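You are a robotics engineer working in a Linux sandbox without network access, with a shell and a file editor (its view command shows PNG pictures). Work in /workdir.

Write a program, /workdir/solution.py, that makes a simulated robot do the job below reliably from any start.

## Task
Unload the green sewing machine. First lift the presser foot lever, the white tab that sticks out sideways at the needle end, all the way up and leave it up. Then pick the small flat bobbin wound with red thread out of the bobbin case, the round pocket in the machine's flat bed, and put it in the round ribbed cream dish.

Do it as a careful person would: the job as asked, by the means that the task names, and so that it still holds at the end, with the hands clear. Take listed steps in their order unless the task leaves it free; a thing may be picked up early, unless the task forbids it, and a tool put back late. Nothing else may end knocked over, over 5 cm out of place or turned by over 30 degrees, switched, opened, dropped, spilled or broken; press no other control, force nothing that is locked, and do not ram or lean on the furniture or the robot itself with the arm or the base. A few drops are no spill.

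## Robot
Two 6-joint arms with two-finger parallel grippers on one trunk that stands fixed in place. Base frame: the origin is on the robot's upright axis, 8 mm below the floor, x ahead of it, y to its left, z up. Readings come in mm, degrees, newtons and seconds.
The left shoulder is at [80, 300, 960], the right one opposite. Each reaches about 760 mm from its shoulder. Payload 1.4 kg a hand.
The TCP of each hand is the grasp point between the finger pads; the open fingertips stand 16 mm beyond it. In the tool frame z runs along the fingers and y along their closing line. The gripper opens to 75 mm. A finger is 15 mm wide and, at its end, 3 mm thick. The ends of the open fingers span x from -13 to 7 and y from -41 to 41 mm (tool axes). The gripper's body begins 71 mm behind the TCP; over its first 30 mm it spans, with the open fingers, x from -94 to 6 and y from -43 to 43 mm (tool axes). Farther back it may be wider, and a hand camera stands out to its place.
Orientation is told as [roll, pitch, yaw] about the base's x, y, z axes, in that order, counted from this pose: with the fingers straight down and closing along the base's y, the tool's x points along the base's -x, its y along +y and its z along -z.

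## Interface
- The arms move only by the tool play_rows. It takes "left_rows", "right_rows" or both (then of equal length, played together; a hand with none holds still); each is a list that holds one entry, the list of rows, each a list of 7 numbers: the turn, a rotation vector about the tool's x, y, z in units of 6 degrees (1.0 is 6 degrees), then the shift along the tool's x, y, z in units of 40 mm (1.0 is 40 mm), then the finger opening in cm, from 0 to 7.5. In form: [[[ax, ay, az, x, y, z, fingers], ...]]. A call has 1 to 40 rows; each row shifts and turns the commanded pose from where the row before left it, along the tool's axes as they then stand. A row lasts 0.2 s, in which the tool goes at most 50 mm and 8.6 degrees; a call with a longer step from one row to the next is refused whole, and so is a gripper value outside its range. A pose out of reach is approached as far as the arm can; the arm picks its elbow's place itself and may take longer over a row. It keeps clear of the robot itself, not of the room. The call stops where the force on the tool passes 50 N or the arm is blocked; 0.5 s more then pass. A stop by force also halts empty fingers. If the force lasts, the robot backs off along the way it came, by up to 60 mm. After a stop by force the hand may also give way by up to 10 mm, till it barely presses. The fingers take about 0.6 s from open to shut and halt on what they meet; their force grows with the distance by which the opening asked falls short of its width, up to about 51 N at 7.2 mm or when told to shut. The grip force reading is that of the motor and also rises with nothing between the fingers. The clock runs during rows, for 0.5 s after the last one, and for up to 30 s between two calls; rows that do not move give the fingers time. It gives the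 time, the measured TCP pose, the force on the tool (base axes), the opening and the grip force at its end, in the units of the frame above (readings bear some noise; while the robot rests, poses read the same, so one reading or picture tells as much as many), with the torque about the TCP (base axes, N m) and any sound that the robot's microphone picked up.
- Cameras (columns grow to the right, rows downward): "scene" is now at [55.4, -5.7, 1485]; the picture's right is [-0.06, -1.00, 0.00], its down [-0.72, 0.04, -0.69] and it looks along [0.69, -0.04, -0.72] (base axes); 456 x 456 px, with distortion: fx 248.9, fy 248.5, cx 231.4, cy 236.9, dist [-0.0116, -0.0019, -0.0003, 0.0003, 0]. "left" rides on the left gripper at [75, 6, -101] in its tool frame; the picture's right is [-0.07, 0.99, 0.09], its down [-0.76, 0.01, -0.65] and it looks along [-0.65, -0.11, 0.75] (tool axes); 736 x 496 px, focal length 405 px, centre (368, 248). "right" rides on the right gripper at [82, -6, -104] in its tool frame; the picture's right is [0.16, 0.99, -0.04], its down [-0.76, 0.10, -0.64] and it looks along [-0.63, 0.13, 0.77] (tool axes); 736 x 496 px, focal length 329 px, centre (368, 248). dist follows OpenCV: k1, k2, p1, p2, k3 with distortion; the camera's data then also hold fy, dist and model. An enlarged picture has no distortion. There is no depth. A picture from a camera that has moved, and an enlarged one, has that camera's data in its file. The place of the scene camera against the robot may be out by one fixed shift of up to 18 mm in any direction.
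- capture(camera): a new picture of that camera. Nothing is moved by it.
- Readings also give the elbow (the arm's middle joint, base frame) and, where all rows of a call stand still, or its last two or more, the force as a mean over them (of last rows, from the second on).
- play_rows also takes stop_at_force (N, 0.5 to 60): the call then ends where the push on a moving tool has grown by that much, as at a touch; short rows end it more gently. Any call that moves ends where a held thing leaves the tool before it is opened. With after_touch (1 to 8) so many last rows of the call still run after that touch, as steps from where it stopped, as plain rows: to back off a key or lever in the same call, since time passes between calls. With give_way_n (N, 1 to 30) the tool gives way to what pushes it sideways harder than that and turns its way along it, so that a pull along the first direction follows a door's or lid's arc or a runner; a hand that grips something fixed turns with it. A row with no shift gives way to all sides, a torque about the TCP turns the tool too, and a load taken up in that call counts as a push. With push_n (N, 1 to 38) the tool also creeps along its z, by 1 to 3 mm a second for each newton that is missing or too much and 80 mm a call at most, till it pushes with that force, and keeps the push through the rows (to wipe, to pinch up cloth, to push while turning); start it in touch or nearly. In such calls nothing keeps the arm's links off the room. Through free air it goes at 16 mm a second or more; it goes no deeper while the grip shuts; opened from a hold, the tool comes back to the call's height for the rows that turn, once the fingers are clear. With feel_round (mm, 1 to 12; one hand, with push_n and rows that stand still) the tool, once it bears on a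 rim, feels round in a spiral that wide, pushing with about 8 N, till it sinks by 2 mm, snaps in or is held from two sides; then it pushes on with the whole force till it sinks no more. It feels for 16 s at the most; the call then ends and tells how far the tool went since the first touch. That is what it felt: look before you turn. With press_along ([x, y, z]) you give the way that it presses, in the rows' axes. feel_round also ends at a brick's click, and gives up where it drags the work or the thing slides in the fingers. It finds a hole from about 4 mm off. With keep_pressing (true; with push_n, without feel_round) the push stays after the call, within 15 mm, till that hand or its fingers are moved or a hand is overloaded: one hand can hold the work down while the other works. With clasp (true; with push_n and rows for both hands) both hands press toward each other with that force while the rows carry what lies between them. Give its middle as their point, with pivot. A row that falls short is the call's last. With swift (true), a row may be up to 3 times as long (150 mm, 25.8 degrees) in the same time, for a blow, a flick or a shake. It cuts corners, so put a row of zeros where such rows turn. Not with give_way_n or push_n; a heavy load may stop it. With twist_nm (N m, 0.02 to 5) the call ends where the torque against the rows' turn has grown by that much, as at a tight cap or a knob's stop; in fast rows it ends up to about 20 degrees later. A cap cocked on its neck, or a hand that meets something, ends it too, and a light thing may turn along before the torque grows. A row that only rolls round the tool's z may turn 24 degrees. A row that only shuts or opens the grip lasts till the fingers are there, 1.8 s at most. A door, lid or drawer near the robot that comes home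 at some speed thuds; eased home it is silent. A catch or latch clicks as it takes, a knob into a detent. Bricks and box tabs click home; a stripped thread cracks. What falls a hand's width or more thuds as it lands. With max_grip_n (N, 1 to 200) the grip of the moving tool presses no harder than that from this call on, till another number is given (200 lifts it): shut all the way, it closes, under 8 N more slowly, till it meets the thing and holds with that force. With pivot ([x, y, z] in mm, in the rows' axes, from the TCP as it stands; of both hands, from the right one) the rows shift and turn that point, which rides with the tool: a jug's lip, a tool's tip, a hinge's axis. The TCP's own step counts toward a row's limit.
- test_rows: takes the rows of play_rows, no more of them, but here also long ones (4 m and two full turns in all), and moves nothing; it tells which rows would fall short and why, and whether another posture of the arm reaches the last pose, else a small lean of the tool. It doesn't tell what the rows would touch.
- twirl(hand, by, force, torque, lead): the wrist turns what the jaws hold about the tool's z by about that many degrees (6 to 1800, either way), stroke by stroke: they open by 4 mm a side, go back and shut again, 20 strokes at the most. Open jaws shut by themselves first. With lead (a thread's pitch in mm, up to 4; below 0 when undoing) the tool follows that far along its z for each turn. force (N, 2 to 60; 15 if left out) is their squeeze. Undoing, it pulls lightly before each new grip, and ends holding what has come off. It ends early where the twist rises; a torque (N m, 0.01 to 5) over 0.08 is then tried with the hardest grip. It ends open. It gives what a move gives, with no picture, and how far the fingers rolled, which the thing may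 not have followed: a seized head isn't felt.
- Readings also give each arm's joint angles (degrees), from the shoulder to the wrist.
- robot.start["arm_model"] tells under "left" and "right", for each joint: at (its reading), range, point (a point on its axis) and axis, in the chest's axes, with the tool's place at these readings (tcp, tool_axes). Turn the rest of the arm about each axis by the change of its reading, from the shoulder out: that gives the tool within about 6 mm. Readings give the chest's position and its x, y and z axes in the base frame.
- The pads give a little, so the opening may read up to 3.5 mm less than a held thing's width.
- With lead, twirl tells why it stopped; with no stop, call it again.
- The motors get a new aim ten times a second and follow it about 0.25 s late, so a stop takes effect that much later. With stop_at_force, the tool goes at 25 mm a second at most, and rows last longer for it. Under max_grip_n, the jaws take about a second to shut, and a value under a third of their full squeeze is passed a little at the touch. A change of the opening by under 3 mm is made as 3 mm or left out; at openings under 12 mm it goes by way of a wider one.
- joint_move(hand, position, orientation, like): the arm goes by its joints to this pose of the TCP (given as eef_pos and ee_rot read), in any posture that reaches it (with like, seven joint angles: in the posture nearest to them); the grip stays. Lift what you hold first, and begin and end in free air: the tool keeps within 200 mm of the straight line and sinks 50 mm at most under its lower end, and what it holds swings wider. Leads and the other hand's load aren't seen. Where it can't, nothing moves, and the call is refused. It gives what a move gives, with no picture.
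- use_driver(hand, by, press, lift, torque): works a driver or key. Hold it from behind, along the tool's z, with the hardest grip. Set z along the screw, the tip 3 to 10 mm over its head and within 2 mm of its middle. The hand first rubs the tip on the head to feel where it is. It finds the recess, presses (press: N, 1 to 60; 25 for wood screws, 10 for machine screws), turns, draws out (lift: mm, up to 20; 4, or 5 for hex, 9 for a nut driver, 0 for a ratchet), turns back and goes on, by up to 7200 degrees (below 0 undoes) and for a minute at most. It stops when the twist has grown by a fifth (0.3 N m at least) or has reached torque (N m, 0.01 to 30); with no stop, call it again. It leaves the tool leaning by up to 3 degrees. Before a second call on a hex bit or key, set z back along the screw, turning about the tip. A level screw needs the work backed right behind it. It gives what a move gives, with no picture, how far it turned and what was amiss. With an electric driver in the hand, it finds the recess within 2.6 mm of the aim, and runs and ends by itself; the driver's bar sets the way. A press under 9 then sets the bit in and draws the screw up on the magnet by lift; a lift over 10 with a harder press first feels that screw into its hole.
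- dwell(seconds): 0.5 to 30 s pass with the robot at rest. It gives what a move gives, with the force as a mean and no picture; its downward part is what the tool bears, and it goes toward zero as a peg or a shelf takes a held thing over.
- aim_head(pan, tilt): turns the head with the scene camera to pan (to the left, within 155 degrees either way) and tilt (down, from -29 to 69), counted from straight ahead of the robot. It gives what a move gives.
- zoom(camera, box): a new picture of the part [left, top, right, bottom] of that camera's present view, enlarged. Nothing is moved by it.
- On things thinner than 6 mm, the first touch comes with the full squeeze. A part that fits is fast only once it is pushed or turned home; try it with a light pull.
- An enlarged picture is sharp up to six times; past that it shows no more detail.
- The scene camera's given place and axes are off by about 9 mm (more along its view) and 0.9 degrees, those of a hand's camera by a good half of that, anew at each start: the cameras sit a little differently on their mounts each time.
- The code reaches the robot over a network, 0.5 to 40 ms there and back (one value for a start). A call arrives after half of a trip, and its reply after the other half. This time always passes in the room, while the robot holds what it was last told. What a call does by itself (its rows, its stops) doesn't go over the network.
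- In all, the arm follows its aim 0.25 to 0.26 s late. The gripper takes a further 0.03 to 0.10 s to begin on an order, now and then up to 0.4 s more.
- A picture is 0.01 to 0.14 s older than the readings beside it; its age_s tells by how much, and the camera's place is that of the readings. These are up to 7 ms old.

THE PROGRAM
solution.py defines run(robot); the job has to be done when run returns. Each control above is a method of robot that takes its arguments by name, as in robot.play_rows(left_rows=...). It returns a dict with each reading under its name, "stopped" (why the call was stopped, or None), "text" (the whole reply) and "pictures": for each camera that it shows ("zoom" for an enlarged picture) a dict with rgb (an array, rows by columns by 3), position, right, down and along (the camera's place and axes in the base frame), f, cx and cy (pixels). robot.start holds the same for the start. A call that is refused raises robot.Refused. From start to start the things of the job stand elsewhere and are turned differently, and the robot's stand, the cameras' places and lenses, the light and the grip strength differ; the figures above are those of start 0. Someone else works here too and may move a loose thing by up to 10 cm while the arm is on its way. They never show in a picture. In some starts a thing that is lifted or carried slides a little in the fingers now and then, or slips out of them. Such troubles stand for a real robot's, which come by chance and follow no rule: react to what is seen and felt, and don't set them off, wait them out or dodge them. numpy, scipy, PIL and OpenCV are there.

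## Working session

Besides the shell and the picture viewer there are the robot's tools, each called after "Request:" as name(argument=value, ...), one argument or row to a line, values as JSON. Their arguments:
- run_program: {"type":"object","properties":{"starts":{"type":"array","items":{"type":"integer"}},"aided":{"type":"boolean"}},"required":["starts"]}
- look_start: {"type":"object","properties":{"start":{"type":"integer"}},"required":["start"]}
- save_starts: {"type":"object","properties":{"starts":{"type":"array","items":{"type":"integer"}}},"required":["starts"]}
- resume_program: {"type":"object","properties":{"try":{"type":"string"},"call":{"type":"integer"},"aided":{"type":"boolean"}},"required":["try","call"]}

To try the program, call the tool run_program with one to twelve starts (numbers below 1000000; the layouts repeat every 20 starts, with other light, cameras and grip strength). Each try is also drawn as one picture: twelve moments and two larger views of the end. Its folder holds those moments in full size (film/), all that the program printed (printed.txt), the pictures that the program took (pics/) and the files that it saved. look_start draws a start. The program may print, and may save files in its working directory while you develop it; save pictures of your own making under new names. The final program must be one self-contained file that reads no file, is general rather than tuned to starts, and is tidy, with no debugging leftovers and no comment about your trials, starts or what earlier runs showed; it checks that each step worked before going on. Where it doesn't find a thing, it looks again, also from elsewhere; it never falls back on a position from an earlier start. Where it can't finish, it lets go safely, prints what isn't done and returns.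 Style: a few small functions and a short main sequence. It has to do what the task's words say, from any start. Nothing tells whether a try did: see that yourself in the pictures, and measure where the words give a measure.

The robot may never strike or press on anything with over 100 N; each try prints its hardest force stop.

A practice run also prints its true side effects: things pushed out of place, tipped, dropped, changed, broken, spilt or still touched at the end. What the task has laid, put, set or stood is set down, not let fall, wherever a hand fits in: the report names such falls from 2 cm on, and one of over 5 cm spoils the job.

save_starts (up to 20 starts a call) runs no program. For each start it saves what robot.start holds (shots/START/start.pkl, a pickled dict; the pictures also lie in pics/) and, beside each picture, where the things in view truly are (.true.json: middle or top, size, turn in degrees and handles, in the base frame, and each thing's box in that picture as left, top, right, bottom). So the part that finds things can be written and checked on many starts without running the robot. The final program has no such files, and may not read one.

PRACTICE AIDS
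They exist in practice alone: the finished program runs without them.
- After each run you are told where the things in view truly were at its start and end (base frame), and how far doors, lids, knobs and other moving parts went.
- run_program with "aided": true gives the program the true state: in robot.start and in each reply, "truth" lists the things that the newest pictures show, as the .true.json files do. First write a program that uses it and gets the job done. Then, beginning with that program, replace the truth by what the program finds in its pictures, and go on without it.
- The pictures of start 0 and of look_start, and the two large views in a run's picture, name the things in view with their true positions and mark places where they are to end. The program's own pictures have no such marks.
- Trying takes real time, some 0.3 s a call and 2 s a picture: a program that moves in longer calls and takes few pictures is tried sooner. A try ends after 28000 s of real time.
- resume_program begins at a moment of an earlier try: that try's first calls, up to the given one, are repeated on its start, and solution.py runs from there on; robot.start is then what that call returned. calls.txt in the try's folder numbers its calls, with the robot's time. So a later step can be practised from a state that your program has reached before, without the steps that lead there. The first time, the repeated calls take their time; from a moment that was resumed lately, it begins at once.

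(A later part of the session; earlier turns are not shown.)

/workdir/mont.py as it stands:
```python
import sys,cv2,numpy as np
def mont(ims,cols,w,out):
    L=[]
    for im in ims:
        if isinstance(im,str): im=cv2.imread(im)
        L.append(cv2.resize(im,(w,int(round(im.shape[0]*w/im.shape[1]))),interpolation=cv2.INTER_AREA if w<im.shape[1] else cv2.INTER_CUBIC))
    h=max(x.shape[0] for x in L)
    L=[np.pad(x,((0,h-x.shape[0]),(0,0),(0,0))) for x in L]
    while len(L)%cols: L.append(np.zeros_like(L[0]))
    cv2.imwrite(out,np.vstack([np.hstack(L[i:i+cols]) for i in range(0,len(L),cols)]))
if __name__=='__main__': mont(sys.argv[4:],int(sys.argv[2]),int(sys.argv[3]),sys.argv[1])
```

```bash
cd /workdir && wc main.py && sed -n 1,420p main.py
```

```text
  722  4167 34798 main.py
"""Unload the sewing machine: raise the presser foot lever, then move the bobbin to the dish.

Things are found by fitting their outlines to colour edges. The arms are soft and their readings
are off, so each approach is measured anew by the hand's camera, against the fingertips.
Lengths are in mm, angles in degrees. The machine's own frame has its origin on the table under
the middle of the bed, x toward its back, y toward the needle end and z up.
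"""
import functools
import itertools
from collections import namedtuple

import cv2
import numpy as np
from scipy.spatial.transform import Rotation

UP = np.array([0.0, 0.0, 1.0])

# The robot. Shapes of the hand are in tool axes; balls are (x, y, z, radius).
ARM_BASE = {"left": np.array([60.0, 300.0, 960.0]), "right": np.array([60.0, -300.0, 960.0])}
SHOULDER_OUT, UPPER_ARM, FOREARM, WRIST_LINK, ELBOW_KINK = 20.0, 264.0, 252.3, 73.9, 13.76
JOINT_LOW, JOINT_HIGH = np.array([-120, -35, 24, -83, -80, -113]), np.array([120, 115, 168, 83, 80, 113])
FINGERS_DOWN = np.diag([-1.0, 1.0, -1.0])
WRIST = np.array([-43.9, 0.0, -166.4])
BEFORE_CHEST = np.array([230.0, 0.0, 1000.0])
FINGER_EDGE = np.array([(-17, 0, 1), (-4, 0, 16), (6.2, 0, 16), (6.8, 2.7, 16), (5.8, 7.6, -8)])
FINGER_HULL = np.array([*itertools.product((-5, 8), (-1, 4), [17]), *itertools.product((-70, 10), (-1, 28), [-72])])
PALM_HULL = np.array([*itertools.product((-94, 10), (-50, 50), (-101, -64))])
HAND_BALLS = np.array([(0, -22, 8, 6), (0, 22, 8, 6), *itertools.product((-4, -84), (-36, 36), [-76], [10]),
                       (84, 0, -106, 20), (35, 0, -110, 10), (-44, 0, -115, 36), (-44, 0, -166, 40)])

# The machine in its own frame. Boxes are (low corner, high corner, rounding).
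BODY = [((-135, -190, 0), (-50, 190, 60), 1), ((-65, -190, 0), (135, 190, 60), 6),
        ((-30, -190, 185), (70, 140, 255), 14), ((-35, -190, 55), (75, -90, 200), 14),
        ((-25, 75, 135), (65, 140, 200), 10)]
BED_HALF, BED_TOP = np.array([135, 190]), 60
BED_INLAYS = [((-50, 75), (40, 135)), ((-113, -3), (-87, 23))]
TAB, TAB_BOX, TAB_TRAVEL = np.array([17.0, 165.0, 110.0]), ((-10, -12, -5), (10, 12, 5), 3), 13
POCKET, RED_SWITCH = np.array([-100.0, 10.0, 60.0]), np.array([-141.0, -145.0, 18.0])
TABLE_HEIGHT = 780

# The bobbin and the dish; the dish's (radius, height) are scaled to what is seen.
THREAD_RADIUS, FLANGE_RADIUS, THREAD_HALF, BOBBIN_HALF = 9.55, 10.35, 5, 6
DISH_FOOT, DISH_RIM, DISH_FLOOR = (41, 1), (45, 45), 8

# Weights of log red, green and blue under which a thing stands out from what is around it.
GREEN, RED, CREAM, DARK = np.array([(-8, 8, 0), (2, -3, 1), (-2, 0, 4), (1, -3, 0)], np.float32)

# A way to hold the hand: the point of the tool that is aimed, its roll, and its possible and best lean.
Grip = namedtuple("Grip", "point roll leans best_lean")
WEDGE = Grip(np.array([-2.0, 0.0, 10.0]), -90, range(66, 80, 2), 72)
PINCH = Grip(np.array([2.0, 0.0, 13.0]), 0, range(10, 68, 2), 20)


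class Trouble(Exception):
    """A step did not work."""


# ---------------------------------------------------------------- geometry

def unit(vectors):
    return vectors / np.linalg.norm(vectors, axis=-1, keepdims=True)


def turn(vector):
    return Rotation.from_rotvec(vector, degrees=True).as_matrix()


def turn_of(matrix):
    return Rotation.from_matrix(matrix).as_rotvec(degrees=True)


def bearing(vector):
    return np.degrees(np.arctan2(vector[1], vector[0]))


def attitude(yaw, lean, roll=0):
    """Tool axes with the fingers leaning from straight down toward the bearing yaw."""
    return turn(yaw * UP) @ turn([0, -lean, 0]) @ FINGERS_DOWN @ turn(roll * UP)


def grid(reaches, steps):
    return np.array([*itertools.product(*(np.arange(-r, r + 0.1, s) for r, s in zip(reaches, steps)))])


class Pose:
    def __init__(self, place, axes):
        self.place, self.axes = np.array(place, float), axes

    def at(self, points):
        return np.asarray(points) @ self.axes.T + self.place

    def own(self, points):
        return (points - self.place) @ np.linalg.inv(self.axes).T

    def moved(self, shift):
        return Pose(self.place + shift, self.axes)

    def backed(self, back, up):
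        return self.moved(up * UP - back * self.axes[:, 2])


def chain(side, joints):
    """Shoulder, elbow, knuckle and wrist of an arm, and its tool's axes."""
    swing = turn(joints[0] * UP)
    slopes = np.radians([90, joints[1], joints[1:3].sum() - ELBOW_KINK, joints[1:4].sum()])
    links = np.c_[np.sin(slopes), np.zeros(4), np.cos(slopes)] * np.c_[[SHOULDER_OUT, UPPER_ARM, FOREARM, WRIST_LINK]]
    hand = Rotation.from_euler("YXZ", [joints[1:4].sum(), -joints[4], joints[5]], degrees=True)
    return ARM_BASE[side] + np.cumsum(links @ swing.T, axis=0), swing @ hand.as_matrix()


def tool_pose(side, joints):
    points, axes = chain(side, joints)
    return Pose(points[-1] - axes @ WRIST, axes)


def joints_for(side, tool):
    wrist = tool.at(WRIST) - ARM_BASE[side]
    swing = turn(bearing(wrist) * UP)
    slope, aside, roll = Rotation.from_matrix(swing.T @ tool.axes).as_euler("YXZ", degrees=True)
    out, _, high = wrist @ swing - turn([0, slope, 0])[:, 2] * WRIST_LINK - [SHOULDER_OUT, 0, 0]
    bend = np.arccos(np.clip((out**2 + high**2 - UPPER_ARM**2 - FOREARM**2) / (2 * UPPER_ARM * FOREARM), -1, 1))
    bend = max(bend, np.radians(JOINT_LOW[2] - ELBOW_KINK))
    shoulder = np.degrees(np.arctan2(out, high) - np.angle(UPPER_ARM + FOREARM * np.exp(1j * bend)))
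    elbow = np.degrees(bend) + ELBOW_KINK
    return np.array([bearing(wrist), shoulder, elbow, slope % 360 - shoulder - elbow, -aside, roll])


# ---------------------------------------------------------------- outlines
# An outline is a function of the eye's place in the thing's frame. It gives very short strokes
# (pairs of points) that run clockwise round the thing as the eye sees it.

def strokes(corners, spacing=np.inf, least=1):
    found = []
    for start, end in itertools.pairwise(np.array(corners, float)):
        count = int(np.linalg.norm(end - start) / spacing) + least
        points = start + (end - start) * np.c_[np.arange(count) + 0.5] / count
        found.append(np.stack([points, points + unit(end - start) / 100], axis=1))
    return np.concatenate(found)


@functools.cache
def box_edges(low, high, rounding):
    """Strokes both ways along each edge of a box, and the sides of the box that meet there."""
    edges, sides = [], []
    for start, end in itertools.permutations(grid((1, 1, 1), (2, 2, 2)), 2):
        if (start != end).sum() == 1:
            edges.append(strokes([np.where(signs > 0, high, low) - signs * rounding for signs in (start, end)], 1.5))
            sides += [start + end] * len(edges[-1])
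    return np.concatenate(edges), np.array(sides)


def box_outline(eye, box):
    edges, sides = box_edges(*box)
    outward = unit(np.cross(edges[:, 1] - edges[:, 0], edges[:, 0] - eye))
    return (edges + box[2] * outward[:, None])[(outward * sides >= 0).all(axis=1)]


def first_hit(eye, points):
    """The share of the way to each point at which the line of sight meets the machine."""
    hits = []
    for low, high, rounding in BODY:
        faces = np.array([low, high]) + np.c_[[1, -1]] * (0.43 * rounding + 0.3)
        shares = (faces[:, None] - eye) / (points - eye)
        enter, leave = shares.min(axis=0).max(axis=1), shares.max(axis=0).min(axis=1)
        hits.append(np.where((enter < leave) & (leave > 0), enter, np.inf))
    return np.min(hits, axis=0)


def machine_outline(eye):
    def in_sight(parts, share):
        shape = np.concatenate(parts)
        cells = np.round(unit(shape[:, 0] - eye) * 100) @ [1, 1e3, 1e6]
        shape = shape[np.unique(cells, return_index=True)[1]]
        return shape[first_hit(eye, shape[:, 0]) >= share]

    inlays = [strokes(np.c_[[a, c, c, a, a], [b, b, d, d, b], [BED_TOP] * 5], 1) for (a, b), (c, d) in BED_INLAYS]
    return np.concatenate([in_sight([box_outline(eye, box) for box in BODY], np.inf), in_sight(inlays, 1)])


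def half_ring(eye, radius, height, near=True):
    angles = np.linspace(0, 2 * np.pi, 72, endpoint=False)[:, None] + [0, 1e-3]
    ring = np.stack([radius * np.cos(angles), radius * np.sin(angles), np.full_like(angles, height)], axis=-1)
    return ring[(ring[:, 0, :2] @ eye[:2] > radius**2) == near]


def flanks(eye, foot, top):
    """The two straight sides of a cone, given (radius, height) at its foot and top."""
    ends = np.array([(top[0], 0, top[1]), (foot[0], 0, foot[1])])
    aside = np.degrees(np.arccos(min(1, top[0] / np.hypot(*eye[:2]))))
    return [strokes(ends[::sign] @ turn((bearing(eye) + sign * aside) * UP).T, least=16) for sign in (-1, 1)]


def thread_outline(eye, sunk):
    """The red band of the bobbin; of one sunk in the pocket, its upper half."""
    ends = [half_ring(eye, FLANGE_RADIUS if sign * eye[2] > THREAD_HALF else THREAD_RADIUS, sign * THREAD_HALF)[:, ::sign]
            for sign in ((1,) if sunk else (1, -1))]
    return np.concatenate(ends + flanks(eye, (THREAD_RADIUS, -1 if sunk else -4), (THREAD_RADIUS, 3)))


def dish_outline(eye):
    arcs = [half_ring(eye, *DISH_RIM, near=False)[:, ::-1], half_ring(eye, *DISH_FOOT)[:, ::-1]]
    return np.concatenate(arcs + flanks(eye, DISH_FOOT, DISH_RIM))


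# ---------------------------------------------------------------- seeing

class View:
    """A picture, as logarithms of its colours, with its camera."""

    def __init__(self, picture, camera_error=0):
        self.eye = np.array(picture["position"]) + camera_error
        self.axes = np.array([picture[name] for name in ("right", "down", "along")])
        self.f, self.centre = picture["f"], np.array([picture["cx"], picture["cy"]]) - 0.5
        self.size = np.array(picture["rgb"].shape[1::-1])
        self.colours = np.log(cv2.GaussianBlur(picture["rgb"].astype(np.float32), (0, 0), 0.8) + 10)

    def pixel(self, points):
        seen = (points - self.eye) @ self.axes.T
        return seen[..., :2] / np.maximum(seen[..., 2:], 1) * self.f + self.centre

    def box(self, point, radius):
        """The part of the picture that holds a ball."""
        share = np.clip(2 * radius * self.f / ((point - self.eye) @ self.axes[2]) / self.size[1], 1 / 6, 1)
        corner = np.clip(self.pixel(point) - share * self.size / 2, 0, (1 - share) * self.size)
        return np.r_[corner, corner + share * self.size].astype(int).tolist()

    def blank(self, points):
        cv2.fillConvexPoly(self.colours, cv2.convexHull(self.pixel(points).astype(np.int32)), (np.nan,) * 3)

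    def edge(self, shape):
        """Pixels and outward normals of strokes."""
        ends = self.pixel(shape)
        return ends[..., 0, :], unit(ends[..., 1, :] - ends[..., 0, :])[..., ::-1] * [1, -1]

    def contrast(self, pixels, normals, tint):
        """How much more of the tint there is inside than outside; without one, any change of colour."""
        inside, outside = (cv2.remap(self.colours, (pixels + sign * normals).astype(np.float32), None,
                                     cv2.INTER_LINEAR, borderValue=(np.nan,) * 3) for sign in (-1, 1))
        return 3 * np.linalg.norm(inside - outside, axis=-1) if tint is None else (inside - outside) @ tint


def best(found):
    return max(found, key=lambda scored: scored[0])


def search(view, outline, tint, guess, shifts, span):
    """Score and pose of the shift that gives an outline most contrast, taken span pixels to each side."""
    shape = guess.at(outline(guess.own(view.eye)))
    shape = shape[(np.abs(view.pixel(shape[:, 0]) / view.size - 0.5) < 0.8).all(axis=1)]
    if len(shape) < 20:
        return 0, guess
    pixels, normals = view.edge(shape[::len(shape) // 150 + 1] + shifts[:, None, None])
    scores = np.nansum(np.tanh(view.contrast(pixels, normals * span, tint)), axis=1) / pixels.shape[1]
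    return scores.max(), guess.moved(shifts[scores.argmax()])


def nearest_edges(view, shape, tint, span):
    """For each stroke the strongest edge within span pixels: its pixel, normal and weight (NaN out of sight)."""
    pixels, normals = view.edge(shape)
    steps = np.linspace(-span, span, 2 * int(2 * span) + 1)
    found = view.contrast(pixels[:, None] + normals[:, None] * steps[:, None], 1.5 * normals[:, None], tint)
    hidden = np.isnan(found[:, len(steps) // 2])
    found = np.nan_to_num(found).clip(0) * (1 - (steps / span) ** 4 / 2)
    weights = np.where(hidden, np.nan, np.tanh(1.5 * found.max(axis=1)) ** 2)
    return pixels + normals * steps[found.argmax(axis=1), None], normals, weights


def fit(view, outline, tint, guess, spans, shift=30, tilt=0, spin=0, stretch=0):
    """Pull an outline onto the edges near it; gives the share of it that lies on one, and the pose.

    The last four tell how far the guess may be off (mm, degrees, percent of width and height).
    """
    def posed(change):
        return Pose(guess.place + change[:3], turn(change[3:6]) @ guess.axes * (1 + change[[6, 6, 7]] / 100))

    def misses(change):
        return ((view.pixel(posed(change).at(shape[:, 0])) - edges) * normals).sum(axis=1) / span * 4

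    prior = 1 / (np.r_[np.broadcast_to(shift, 3), tilt, tilt, spin, stretch, stretch] + 1e-3) ** 2
    change = np.zeros(8)
    for span in spans:
        shape = outline(posed(change).own(view.eye))
        if len(shape) < 20:
            return 0, guess
        edges, normals, weights = nearest_edges(view, posed(change).at(shape), tint, span)
        for _ in range(4):
            miss = misses(change)
            slopes = np.array([misses(change + step) - miss for step in np.eye(8) / 100]) * 100
            trusted = slopes * np.nan_to_num(weights) / (1 + miss**2) ** 2 / 10
            change = change - np.linalg.solve(trusted @ slopes.T + np.diag(prior), trusted @ miss + prior * change)
    on_edge = (np.abs(misses(change)) < 2) & (weights > 0.15)
    return on_edge.sum() / max(np.isfinite(weights).sum(), 40), posed(change)


def find_machine(view):
    """The machine anywhere on the table."""
    starts = [search(view, machine_outline, GREEN, Pose([x, y, TABLE_HEIGHT], turn(yaw * UP)),
                     grid((120, 120, 0), (20, 20, 1)), view.f / 60)
              for x in (550, 810) for y in (-390, -130, 130, 390) for yaw in range(-110, 111, 10)]
    starts.sort(key=lambda scored: -scored[0])
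    return best(fit(view, machine_outline, GREEN, start, (8, 5, 3, 3), spin=10) for _, start in starts[:4])


def find_machine_near(view, guess, spot):
    """The machine from close by, where the guess may be shifted and tipped about one of its spots."""
    def outline(eye):
        return machine_outline(eye + spot) - spot

    starts = [search(view, outline, GREEN, Pose(guess.at(spot), turn(tip) @ guess.axes),
                     grid((40, 40, 40), (8, 8, 8)), view.f / 30)[1]
              for tip in np.vstack([np.zeros(3), grid((3, 3, 3), (6, 6, 6))])]
    score, pose = best(fit(view, outline, GREEN, start, (24, 16, 12, 8, 5, 3), tilt=6, spin=6) for start in starts)
    return score, Pose(pose.at(-spot), pose.axes)


def find_fingers(view, tool, width):
    edge = FINGER_EDGE + [0, width / 2, 0]
    shape = np.concatenate([strokes(edge, least=15), strokes(edge[::-1] * [1, -1, 1], least=15)])
    _, start = search(view, lambda eye: shape, DARK, tool, grid((14, 14, 24), (1, 1, 4)) @ view.axes, view.f / 200)
    return fit(view, lambda eye: shape, DARK, start, view.f / np.array([120, 140, 200, 280, 350]), 10, 0.3, 0.3)


def tab_rise(view, machine):
    """How far the lever's tab stands above its lowest place."""
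    def outline(eye):
        return box_outline(eye, TAB_BOX)

    shifts = (grid((2, 2, 9), (2, 1, 0.5)) + TAB_TRAVEL / 2 * UP) @ machine.axes.T
    _, start = search(view, outline, None, Pose(machine.at(TAB), machine.axes), shifts, 1.5)
    return machine.own(fit(view, outline, None, start, (3, 2), shift=2)[1].place)[2] - TAB[2]


def find_bobbin(view, machine, spot):
    """The bobbin near a spot: seated in the pocket, lying flat, or standing on its rim."""
    def attempt(axes, sunk, tilt):
        outline = functools.partial(thread_outline, sunk=sunk)
        shifts = grid((10, 10, 16), (1, 1, 8)) @ [*view.axes[:2], unit(machine.at(spot) - view.eye)]
        _, start = search(view, outline, RED, Pose(machine.at(spot), axes), shifts, view.f / 150)
        return fit(view, outline, RED, start, view.f / np.array([90, 120, 140, 200, 280, 350]), 30, tilt, tilt)

    found = attempt(machine.axes, np.linalg.norm(spot - POCKET) < 15, 1)
    if found[0] > 0.7:
        return found
    return best([found] + [attempt(machine.axes @ turn(yaw * UP) @ turn([tip, 0, 0]), False, 20)
                           for tip in (25, 90) for yaw in range(0, 360, 30)])


def find_dish(view, guess, reaches, **slack):
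    """The dish within reaches (x, y, z) of a guess."""
    pixels_per_mm = view.f / np.linalg.norm(guess.place - view.eye)
    _, start = search(view, dish_outline, CREAM, guess, grid(reaches, (5, 5, 10)), 4 * pixels_per_mm)
    return fit(view, dish_outline, CREAM, start, np.maximum(2, pixels_per_mm * np.array([7, 5, 3.5, 2.5, 2])), **slack)


def support_height(spot):
    return BED_TOP if (np.abs(spot[:2]) < BED_HALF).all() else 0


def red_spots(view, machine):
    """Where red things as small as the bobbin lie on the bed or the table, in the machine's frame."""
    _, _, boxes, centres = cv2.connectedComponentsWithStats((view.colours @ RED > 1.3).astype(np.uint8))
    eye, spots = machine.own(view.eye), []
    for box, centre in zip(boxes[1:], centres[1:]):
        ray = np.r_[centre - view.centre, view.f] @ view.axes @ machine.axes
        for level in (BED_TOP, 0):
            mm_per_pixel = (level + 4 - eye[2]) / ray[2]
            spot = eye + ray * mm_per_pixel + 7 * unit(ray * [1, 1, 0])
            if support_height(spot) == level:
                if 10 < box[2:4].max() * mm_per_pixel < 32 and np.linalg.norm(spot - RED_SWITCH) > 45:
                    spots.append(spot)
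                break
    return spots


# ---------------------------------------------------------------- planning

def gaps(side, joints, machine, dish=None):
    """Room between parts of the arm and the table, whatever stands behind the tab, the machine and the dish."""
    (_, elbow, knuckle, wrist), axes = chain(side, joints)
    motor = wrist - 60 * (axes @ turn(-joints[5] * UP))[:, 0]
    points = machine.own(np.vstack([wrist + (HAND_BALLS[:, :3] - WRIST) @ axes.T, motor, knuckle, (knuckle + elbow) / 2]))
    found = [points[:, 2], 50 - points[:, 0]]
    found += [np.linalg.norm(points - points.clip(low, high), axis=1) for low, high, _ in BODY]
    if dish:
        beside = np.linalg.norm((points - dish.place)[:, :2], axis=1) - DISH_RIM[0] * dish.axes[0, 0]
        found.append(np.hypot(beside, (points[:, 2] - DISH_RIM[1] * dish.axes[2, 2]).clip(0)))
    return np.min(found, axis=0) - np.r_[HAND_BALLS[:, 3], 36, 45, 50]


def plan_grip(side, machine, spot, grip, dish=None):
    """Score and pose of the handiest way to bring the grip's point to a spot of the machine's frame."""
    def scored(swerve, lean):
        axes = machine.axes @ attitude(ahead + swerve, lean, grip.roll)
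        tool = Pose(machine.at(spot) - axes @ grip.point, axes)
        joints = joints_for(side, tool)
        tight = np.exp(-np.minimum(joints - JOINT_LOW, JOINT_HIGH - joints).clip(-30) / 6).sum()
        short = np.linalg.norm(tool_pose(side, joints.clip(JOINT_LOW, JOINT_HIGH)).place - tool.place)
        close = np.exp(-gaps(side, joints, machine, dish) / 9).sum()
        awkward = swerve**2 / 30 + ahead**2 / 10 + (lean - grip.best_lean) ** 2 / 3
        return -(400 * tight + 700 * close + 200 * short + awkward), tool

    ahead = bearing(spot - machine.own(ARM_BASE[side]))
    return best(scored(swerve, lean) for swerve in range(-72, 73, 4) for lean in grip.leans)


def plan_route(side, machine, start, end):
    """Joint angles on the way from start to end, raised or drawn forward as far as the machine requires."""
    def scored(up, forward):
        top = max(tool.place[2] for tool in ends) + up
        vias = [tool.moved((top - tool.place[2]) * UP - forward * machine.axes[:, 0]) for tool in ends]
        way = [start, *(joints_for(side, via).clip(JOINT_LOW, JOINT_HIGH) for via in vias), end]
        close = [margin - np.min([gaps(side, joints, machine) for joints in np.linspace(*leg, 10)], axis=0)
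                 for leg, margin in zip(itertools.pairwise(way), (25, 35, 25))]
        return -(np.square(np.clip(close, 0, None)).sum() + 3 * (up + forward)), way[1:]

    ends = [tool_pose(side, start), tool_pose(side, end)]
    return best(scored(up, forward) for up in (0, 30, 70, 130) for forward in (0, 50, 100))[1]


# ---------------------------------------------------------------- the robot
```

```bash
cd /workdir && sed -n 421,900p main.py; cat dbg.py; cat lg.sh; cat sh.py; cat dev.py; ls runs
```

```text
def require(condition, complaint):
    if not condition:
        raise Trouble(complaint)


def trusted(found, least, name):
    require(found[0] >= least, f"the {name} was not found")
    return found[1]


class Arm:
    """One arm, led by its joint angles so that their friction can be made up for."""

    def __init__(self, robot, side):
        self.robot, self.side, self.reply = robot, side, robot.start
        self.command = self.goal = self.first_posture = self.home = self.joints
        self.heading = np.zeros(6)
        self.opening = self.width
        self.camera_error, self.camera_score = np.zeros(3), 0

    @property
    def tool(self):
        turned = Rotation.from_euler("xyz", self.reply[f"{self.side}_ee_rot"], degrees=True)
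        return Pose(self.reply[f"{self.side}_eef_pos"], turned.as_matrix() @ FINGERS_DOWN)

    @property
    def joints(self):
        return joints_for(self.side, self.tool)

    @property
    def width(self):
        return self.reply[f"{self.side}_gripper_width"]

    def lead(self):
        """How far the command has to lie ahead of the goal, for the way each joint last went."""
        load = np.linalg.norm((tool_pose(self.side, self.goal).place - ARM_BASE[self.side])[:2]) / 720
        return [0, -0.3 * load, 0.3, -0.2, 0, 0] + self.heading * [0.15, 0.15 + 0.7 * load, 0.35, 0.35, 0.25, 0.25]

    def send(self, commands, rest):
        """Play joint commands, then rest for some rows."""
        rows = []
        for joints in commands:
            start, self.command = tool_pose(self.side, self.command), joints.clip(JOINT_LOW, JOINT_HIGH)
            end = tool_pose(self.side, self.command)
            twist, shift = turn_of(start.axes.T @ end.axes), start.own(end.place)
            count = int(max(np.linalg.norm(shift) / 45, np.linalg.norm(twist) / 8)) + 1
            rows += [[*twist / count / 6, *shift @ turn(twist * done / count) / count / 40] for done in range(count)]
        rows = [[*map(float, row), self.opening / 10] for row in rows + [[0] * 6] * rest]
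        for first in range(0, len(rows), 40):
            self.reply = self.robot.play_rows(**{f"{self.side}_rows": [rows[first:first + 40]]})
            if self.reply["stopped"] or "out of reach" in self.reply["text"]:
                self.command = self.goal = self.joints
                raise Trouble(self.reply["stopped"] or "a pose was out of reach")

    def follow(self, goals, rest=2):
        commands = []
        for goal in np.clip(goals, JOINT_LOW, JOINT_HIGH):
            count = int(np.linalg.norm((goal - self.goal) / [4, 4, 6.5, 8, 8, 10])) + 1
            for joints in np.linspace(self.goal, goal, count + 1)[1:]:
                self.heading, self.goal = np.clip(self.heading + 10 * (joints - self.goal), -1, 1), joints
                commands.append(joints + self.lead())
        self.send(commands, rest)

    def travel(self, machine, tool):
        self.follow(plan_route(self.side, machine, self.goal, joints_for(self.side, tool).clip(JOINT_LOW, JOINT_HIGH)))
        require(np.linalg.norm(self.tool.place - tool.place) < 50, "the hand did not get where it was sent")

    def line(self, tool, step=10):
        start = tool_pose(self.side, self.goal)
        twist, shift = turn_of(start.axes.T @ tool.axes), tool.place - start.place
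        count = int(max(np.linalg.norm(shift) / step, np.linalg.norm(twist) / 6)) + 1
        self.follow([joints_for(self.side, Pose(start.place + shift * share, start.axes @ turn(twist * share)))
                     for share in np.linspace(0, 1, count + 1)[1:]])

    def reach(self, tool):
        """Go straight to a pose in free air and take out the error that is left."""
        self.line(tool)
        for _ in range(3):
            if np.linalg.norm((self.tool.place - tool_pose(self.side, self.goal).place) * [1, 1, 0.6]) < 1.5:
                break
            error, lead = self.goal - self.joints, self.lead()
            self.heading = np.clip(self.heading + 5 * error, -1, 1)
            self.send([self.command + 0.8 * error + self.lead() - lead], rest=1)

    def fingers(self, opening):
        self.opening = opening
        self.send([], rest=2)

    def holds_bobbin(self):
        return self.opening == 0 and 7 < self.width < 24

    def look(self, point=None, radius=None, with_hand=False):
        """A picture from the hand, enlarged round a point if one is given; the hand itself is blanked out."""
        error = self.tool.axes @ self.camera_error
        view = View(self.robot.capture(camera=self.side)["pictures"][self.side], error)
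        if point is not None:
            view = View(self.robot.zoom(camera=self.side, box=view.box(point, radius))["pictures"]["zoom"], error)
        if not with_hand:
            finger = FINGER_HULL + [0, self.width / 2, 0]
            for hull in (finger, finger * [1, -1, 1], PALM_HULL):
                view.blank(self.tool.at(hull))
        return view

    def calibrate(self):
        """Measure where the camera truly sits by the open fingers in its picture."""
        if self.camera_score < 0.85:
            score, seen = find_fingers(self.look(self.tool.place, 40, with_hand=True), self.tool, self.width)
            if score > max(self.camera_score, 0.45):
                self.camera_error, self.camera_score = self.camera_error - self.tool.own(seen.place), score
        require(self.camera_score > 0, "the fingertips were not found")


class Room:
    """The arms and what is known: the machine in the base frame, all else in the machine's frame."""

    def __init__(self, robot):
        self.robot = robot
        self.arms = [Arm(robot, side) for side in ARM_BASE]
        self.machine = self.dish = None
        self.other_reds = []

    def zoom(self, box):
        return View(self.robot.zoom(camera="scene", box=box)["pictures"]["zoom"])

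    def overview(self):
        return self.zoom([0, 0, *self.robot.start["pictures"]["scene"]["rgb"].shape[1::-1]])

    def handiest_arm(self, spot, grip):
        """The arm that suits a grip best; the other one goes home."""
        arm = max(self.arms, key=lambda arm: plan_grip(arm.side, self.machine, spot, grip, self.dish)[0])
        self.send_home(but=arm)
        return arm

    def send_home(self, but=None):
        for arm in self.arms:
            if arm is not but and not np.allclose(arm.goal, arm.home):
                arm.travel(self.machine, tool_pose(arm.side, arm.home))

    def change_view(self):
        """Swing the arm nearest to the work before the chest, or back from there."""
        arm = min(self.arms, key=lambda arm: np.linalg.norm(ARM_BASE[arm.side] - self.machine.at(POCKET)))
        aside = Pose(BEFORE_CHEST, attitude(bearing(BEFORE_CHEST - ARM_BASE[arm.side]), 20))
        arm.home = joints_for(arm.side, aside) if arm.home is arm.first_posture else arm.first_posture
        self.send_home()

    def new_reds(self, view, machine, near):
        """Small red things that were not there at first, the nearest to a spot first."""
        spots = [spot for spot in red_spots(view, machine) if np.linalg.norm(spot - near) < 250
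                 and all(np.linalg.norm(spot - other) > 40 for other in self.other_reds)]
        return sorted(spots, key=lambda spot: np.linalg.norm(spot - near))


# ---------------------------------------------------------------- the job

def locate_dish(room, overview):
    """Update the dish's place if the head camera sees it."""
    machine = room.machine
    wide = room.zoom(overview.box(machine.at([-200, 100, 0]), 400))
    starts = [find_dish(wide, Pose(machine.at(tile), machine.axes), (110, 110, 0), shift=(30, 30, 1), stretch=6)
              for tile in grid((160, 400, 0), (160, 160, 1)) + [-160, 100, 0]]
    for _, start in sorted(starts, key=lambda scored: -scored[0])[:2]:
        score, dish = find_dish(room.zoom(overview.box(start.place, 90)), Pose(start.place, machine.axes),
                                (15, 15, 0), shift=(30, 30, 1), stretch=8)
        if score > 0.55:
            room.dish = Pose(machine.own(dish.place), machine.axes.T @ dish.axes)
            return


def survey(room):
    """Find the machine and the dish with the head camera, moving an arm or the head if they are hidden."""
    pan, tilt = room.robot.start["head pan, tilt"]
    for least, next_pan in ((0.8, 0), (0.6, 30), (0.6, -30), (0.5, 0), (0.5, 0)):
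        overview = room.overview()
        rough = find_machine(overview)[1]
        view = room.zoom(overview.box(rough.at(110 * UP), 290))
        score, machine = fit(view, machine_outline, GREEN, rough, (10, 6, 4, 3), tilt=1, spin=5)
        if score > 0.3:
            room.machine = Pose(machine.place, turn(bearing(machine.axes[:, 0]) * UP))
            locate_dish(room, overview)
            if score > least and room.dish:
                return
            room.change_view()
        room.robot.aim_head(pan=pan + next_pan, tilt=tilt)
    raise Trouble(f"the {'dish' if room.machine else 'sewing machine'} was not found")


def spread_under_tab(arm):
    """Open the fingers little by little, one on the bed and one under the tab, until the lever stops them."""
    clicked = False
    for opening in range(22, 60, 4):
        arm.fingers(opening)
        clicked = clicked or "click" in str(arm.reply.get("heard"))
        if opening - arm.width > (1.5 if clicked else 7):
            break


def lift_lever(room):
    under_tab = TAB - 25 * UP
    arm = room.handiest_arm(under_tab, WEDGE)
    arm.opening = 46
    arm.travel(room.machine, plan_grip(arm.side, room.machine, under_tab, WEDGE)[1].backed(85, 22))
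    arm.calibrate()
    machine = trusted(find_machine_near(arm.look(), room.machine, TAB), 0.55, "needle end")
    wedge = plan_grip(arm.side, machine, under_tab, WEDGE)[1]
    try:
        arm.opening = 0
        arm.reach(wedge.backed(40, 0))
        before = machine.at(TAB)
        machine = trusted(find_machine_near(arm.look(), machine, TAB), 0.55, "needle end")
        require(np.linalg.norm(machine.at(TAB) - before) < 15, "two looks at the lever disagree")
        wedge = wedge.moved(machine.at(TAB) - before)
        arm.reach(wedge)
        spread_under_tab(arm)
    finally:
        arm.fingers(14)
        arm.line(wedge.backed(70, 5))
    view = arm.look()
    machine = trusted(find_machine_near(view, machine, TAB), 0.55, "needle end")
    require(tab_rise(view, machine) > TAB_TRAVEL - 2.5, "the lever is not all the way up")


def locate_bobbin(room, spot):
    """Bring a hand over the bobbin, sought near a spot; gives the arm, the machine as it sees it, and the bobbin's spot."""
    for _ in range(3):
        arm = room.handiest_arm(spot, PINCH)
        arm.opening = 40
        arm.travel(room.machine, plan_grip(arm.side, room.machine, spot, PINCH, room.dish)[1].backed(45, 35))
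        arm.calibrate()
        view = arm.look()
        score, machine = find_machine_near(view, room.machine, spot)
        machine = machine if score > 0.55 else room.machine
        spots = room.new_reds(view, machine, spot)
        require(spots, "the bobbin was not found")
        if np.linalg.norm(spots[0] - spot) < 40:
            bobbin = trusted(find_bobbin(arm.look(machine.at(spots[0]), 35), machine, spots[0]), 0.4, "bobbin")
            return arm, machine, machine.own(bobbin.place)
        spot = spots[0]
    raise Trouble("the bobbin was not found")


def pick_bobbin(room, arm, machine, spot):
    """Set the fingertips down beside the bobbin, pinch it and lift it."""
    pinch = plan_grip(arm.side, machine, spot, PINCH, room.dish)[1]
    try:
        arm.reach(pinch.backed(0, 22))
        bobbin = trusted(find_bobbin(arm.look(machine.at(spot), 30), machine, spot), 0.4, "bobbin")
        pinch = pinch.moved(bobbin.place - machine.at(spot))
        arm.reach(pinch.backed(0, 12))
        arm.line(pinch, step=4)
        arm.fingers(0)
    finally:
        arm.line(pinch.backed(0, 35), step=8)
    require(arm.holds_bobbin(), "the bobbin is not in the fingers")


def hover_over_dish(room, arm):
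    """Carry the bobbin to the dish, following it if it was moved; gives the dish as the hand sees it."""
    for back, up in ((40, 45), (120, 60)):
        spot = room.dish.place + (DISH_FLOOR + BOBBIN_HALF) * UP
        arm.travel(room.machine, plan_grip(arm.side, room.machine, spot, PINCH)[1].backed(back, up))
        guess = Pose(room.machine.at(room.dish.place), room.machine.axes @ room.dish.axes)
        score, dish = find_dish(arm.look(), guess, (130, 130, 30), tilt=4, stretch=1)
        if score > 0.55:
            return dish
    raise Trouble("the dish was not found")


def place_bobbin(room, arm):
    dish = hover_over_dish(room, arm)
    for _ in range(3):
        spot = room.machine.own(dish.place) + (DISH_FLOOR + BOBBIN_HALF) * UP
        release = plan_grip(arm.side, room.machine, spot, PINCH)[1]
        arm.reach(release.backed(0, 60))
        before, dish = dish, trusted(find_dish(arm.look(), dish, (110, 110, 10), tilt=2, stretch=1), 0.55, "dish")
        if np.linalg.norm(dish.place - before.place) < 12:
            break
    release = release.moved(dish.place - before.place)
    try:
        arm.reach(release.backed(0, 18))
        arm.line(release, step=5)
        require(arm.holds_bobbin(), "the bobbin is not in the fingers")
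        arm.fingers(28)
    finally:
        arm.line(release.backed(0, 80), step=15)
    view = arm.look()
    dish = trusted(find_dish(view, dish, (30, 30, 10), tilt=2, stretch=1), 0.55, "dish")
    trusted(find_bobbin(arm.look(dish.at(14 * UP), 45), room.machine, room.machine.own(dish.at(14 * UP))), 0.4, "bobbin")


def run(robot):
    room = Room(robot)
    try:
        survey(room)
        lift_lever(room)
        arm, machine, spot = locate_bobbin(room, POCKET)
        room.machine = room.machine.moved(machine.at(spot) - room.machine.at(spot))
        pick_bobbin(room, arm, machine, spot)
        place_bobbin(room, arm)
    except Trouble as trouble:
        print("Not done:", trouble)
    room.send_home()

# ======== development wrapper
import pickle as _pk
_LOG=[];_TR={}
def _r(x,n=1): return np.round(np.asarray(x,float),n).tolist()
def _p(*a): print(*[str(x).replace(', ',',') for x in a])
class _Proxy:
    def __init__(s,r): s._r=r;s.start=r.start;s.Refused=r.Refused;s.n=0;s._note(r.start)
    def _note(s,r):
        for x in r.get('truth') or []: _TR[x['name']]=x
    def __getattr__(s,name):
        def f(**k):
            r=getattr(s._r,name)(**k);s.n+=1;s._note(r)
            if name=='play_rows':
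                sd='left' if 'left_rows' in k else 'right'
                import sys
                fr=sys._getframe(1);A=fr.f_locals.get('self');names=[]
                while fr and len(names)<5: names.append(fr.f_code.co_name);fr=fr.f_back
                names=[n for n in names if n not in('send','follow')]
                _p(f'  #{s.n}',r['time_s'],sd[0],'/'.join(names[:2]),r[sd+'_eef_pos'],'e',_r(r[sd+'_eef_pos']-tool_pose(sd,A.goal).place),'w',r[sd+'_gripper_width'],r['stopped'] or '',*[k+':'+str(v) for k,v in r.items() if not k.startswith(('left_','right_','chest','head','time','text','truth','pictures','stopped')) and 'joints allow' not in k])
            return r
        return f
_vi=View.__init__
def _init(s,picture,camera_error=0):
    _vi(s,picture,camera_error);s.rec=dict(pic=picture,err=camera_error,blank=[])
View.__init__=_init
_vb=View.blank
def _blank(s,p): _vb(s,p);s.rec['blank'].append(p)
View.blank=_blank
def _pl(x):
    if isinstance(x,Pose): return ('Pose',x.place,x.axes)
    if isinstance(x,View): return ('View',x.rec)
    if isinstance(x,(tuple,list)): return [_pl(y) for y in x]
    return x
def _wrap(name):
    f=globals()[name]
    def g(*a,**k):
        o=f(*a,**k);_LOG.append(dict(name=name,a=_pl(a),k=k,o=_pl(o),truth=dict(_TR)))
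        if isinstance(o,tuple):
            if name!='find_dish' or o[0]>.45 or 'tilt' in k: _p(name,_r(o[0],2),_r(o[1].at(a[2]) if name=='find_machine_near' else a[1].own(o[1].place) if name=='find_fingers' else o[1].place),'up',_r(unit(o[1].axes[:,2])[:2]*57),'yaw',_r(bearing(o[1].axes[:,0])),_r(np.linalg.norm(o[1].axes,axis=0)[1:]*[90,45]) if name=='find_dish' else '')
        else: _p(name,_r(o))
        return o
    globals()[name]=g
for _n in ('find_machine','find_machine_near','find_fingers','find_bobbin','find_dish','tab_rise','red_spots','red_in_dish'):
    if _n in globals(): _wrap(_n)
_run=run
def run(robot):
    try: _run(_Proxy(robot))
    finally:
        _pk.dump(_LOG,open('log2.pkl','wb'))
    print('\n'*3000)
for r in "$@"; do echo "== $r"; grep -v '^$' $r/printed.txt | cut -c1-${W:-170}; done
exec(open('dev.py').read())
ims=[]
for n,L in logs2(*sys.argv[4:]):
    for t in sys.argv[3].split(','):
        nm,_,k=t.partition(':');E=[e for e in L if e['name'].endswith(nm) and (nm!='dish' or e['o'][0]>.45 or 'tilt' in e['k'])]
        if k: E=E[int(k):][:1]
        ims+=[show(e,n) for e in E]
mont(ims,int(sys.argv[1]),int(sys.argv[2]),'v/a.png')
import pickle,glob,sys,time
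exec(open('main.py').read())
from tr import truth,start,mpose
from mont import mont
np.set_printoptions(suppress=True,precision=1,linewidth=220)
def logs(pat):
    for r in sorted(glob.glob(pat)):
        try: yield r.split('start')[-1],{e['tag']:e for e in pickle.load(open(r+'/log.pkl','rb'))}
        except FileNotFoundError: pass
def draw(pic,view,items,text='',k=1):
    im=cv2.resize(pic['rgb'][:,:,::-1],None,fx=k,fy=k,interpolation=cv2.INTER_CUBIC)
    for outline,pose,col in items:
        px,n=view.edge(pose.at(outline(pose.own(view.eye))))
        for p,m in zip((px+.5)*k-.5,n):
            if np.abs(p).max()<5000: cv2.line(im,tuple((p*16).astype(int).tolist()),tuple(((p+m*3)*16).astype(int).tolist()),col,1,cv2.LINE_AA,4)
    cv2.putText(im,text,(5,25),0,.8,(0,255,255),2);return im
def undist(p):
    if 'dist' not in p: return p
    K=np.array([[p['f'],0,p['cx']-.5],[0,p.get('fy',p['f']),p['cy']-.5],[0,0,1]]);N=K.copy();N[1,1]=p['f']
    return dict(p,rgb=cv2.undistort(p['rgb'],K,np.array(p['dist']),None,N))
def tpose(n):
    o,a,_=mpose(truth(int(n)%20));return Pose(o,turn([0,0,a]))
def un(x):
    if isinstance(x,tuple) and x[0]=='Pose': return Pose(x[1],x[2])
    if isinstance(x,tuple) and x[0]=='View':
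        v=View(x[1]['pic'],x[1]['err']);v.pic=x[1]['pic']
        for b in x[1]['blank']: v.blank(b)
        return v
    if isinstance(x,list): return [un(y) for y in x]
    return x
def logs2(*pats):
    for r in sorted(sum((glob.glob(p) for p in pats),[])):
        try: yield r.split('start')[-1],pickle.load(open(r+'/log2.pkl','rb'))
        except FileNotFoundError: pass
def show(e,n='',o=None):
    a=un(e['a']);o=un(e['o']) if o is None else o;v=a[0];nm=e['name'];col=(255,0,255);items=[];txt=''
    if nm.startswith('find_machine'): items=[(machine_outline,o[1],col)]
    if nm=='find_dish': items=[(dish_outline,o[1],col)]
    if nm=='find_bobbin': items=[(lambda eye:thread_outline(eye,False),o[1],(255,255,0))]
    if nm=='tab_rise': items=[(lambda eye:box_outline(eye,TAB_BOX),Pose(a[1].at(TAB+o*UP),a[1].axes),col)];txt='%.1f'%o
    if nm.startswith('find'): txt='%.2f'%o[0]
    im=draw(v.pic,v,items,f"{n} {nm.replace('find_','')} {txt}")
    if nm=='red_spots':
        for s in o: cv2.circle(im,tuple(v.pixel(a[1].at(s)).astype(int).tolist()),14,(255,255,0),1)
    return im
002_start0
002_start9
003_start12
004_start0
004_start1
004_start9
005_start10
005_start6
006_start10
006_start6
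007_start1
007_start12
008_start20
008_start22
008_start23
008_start24
008_start25
008_start26
008_start27
008_start28
008_start29
009_start25
010_start20
010_start25
011_start30
011_start31
011_start35
```

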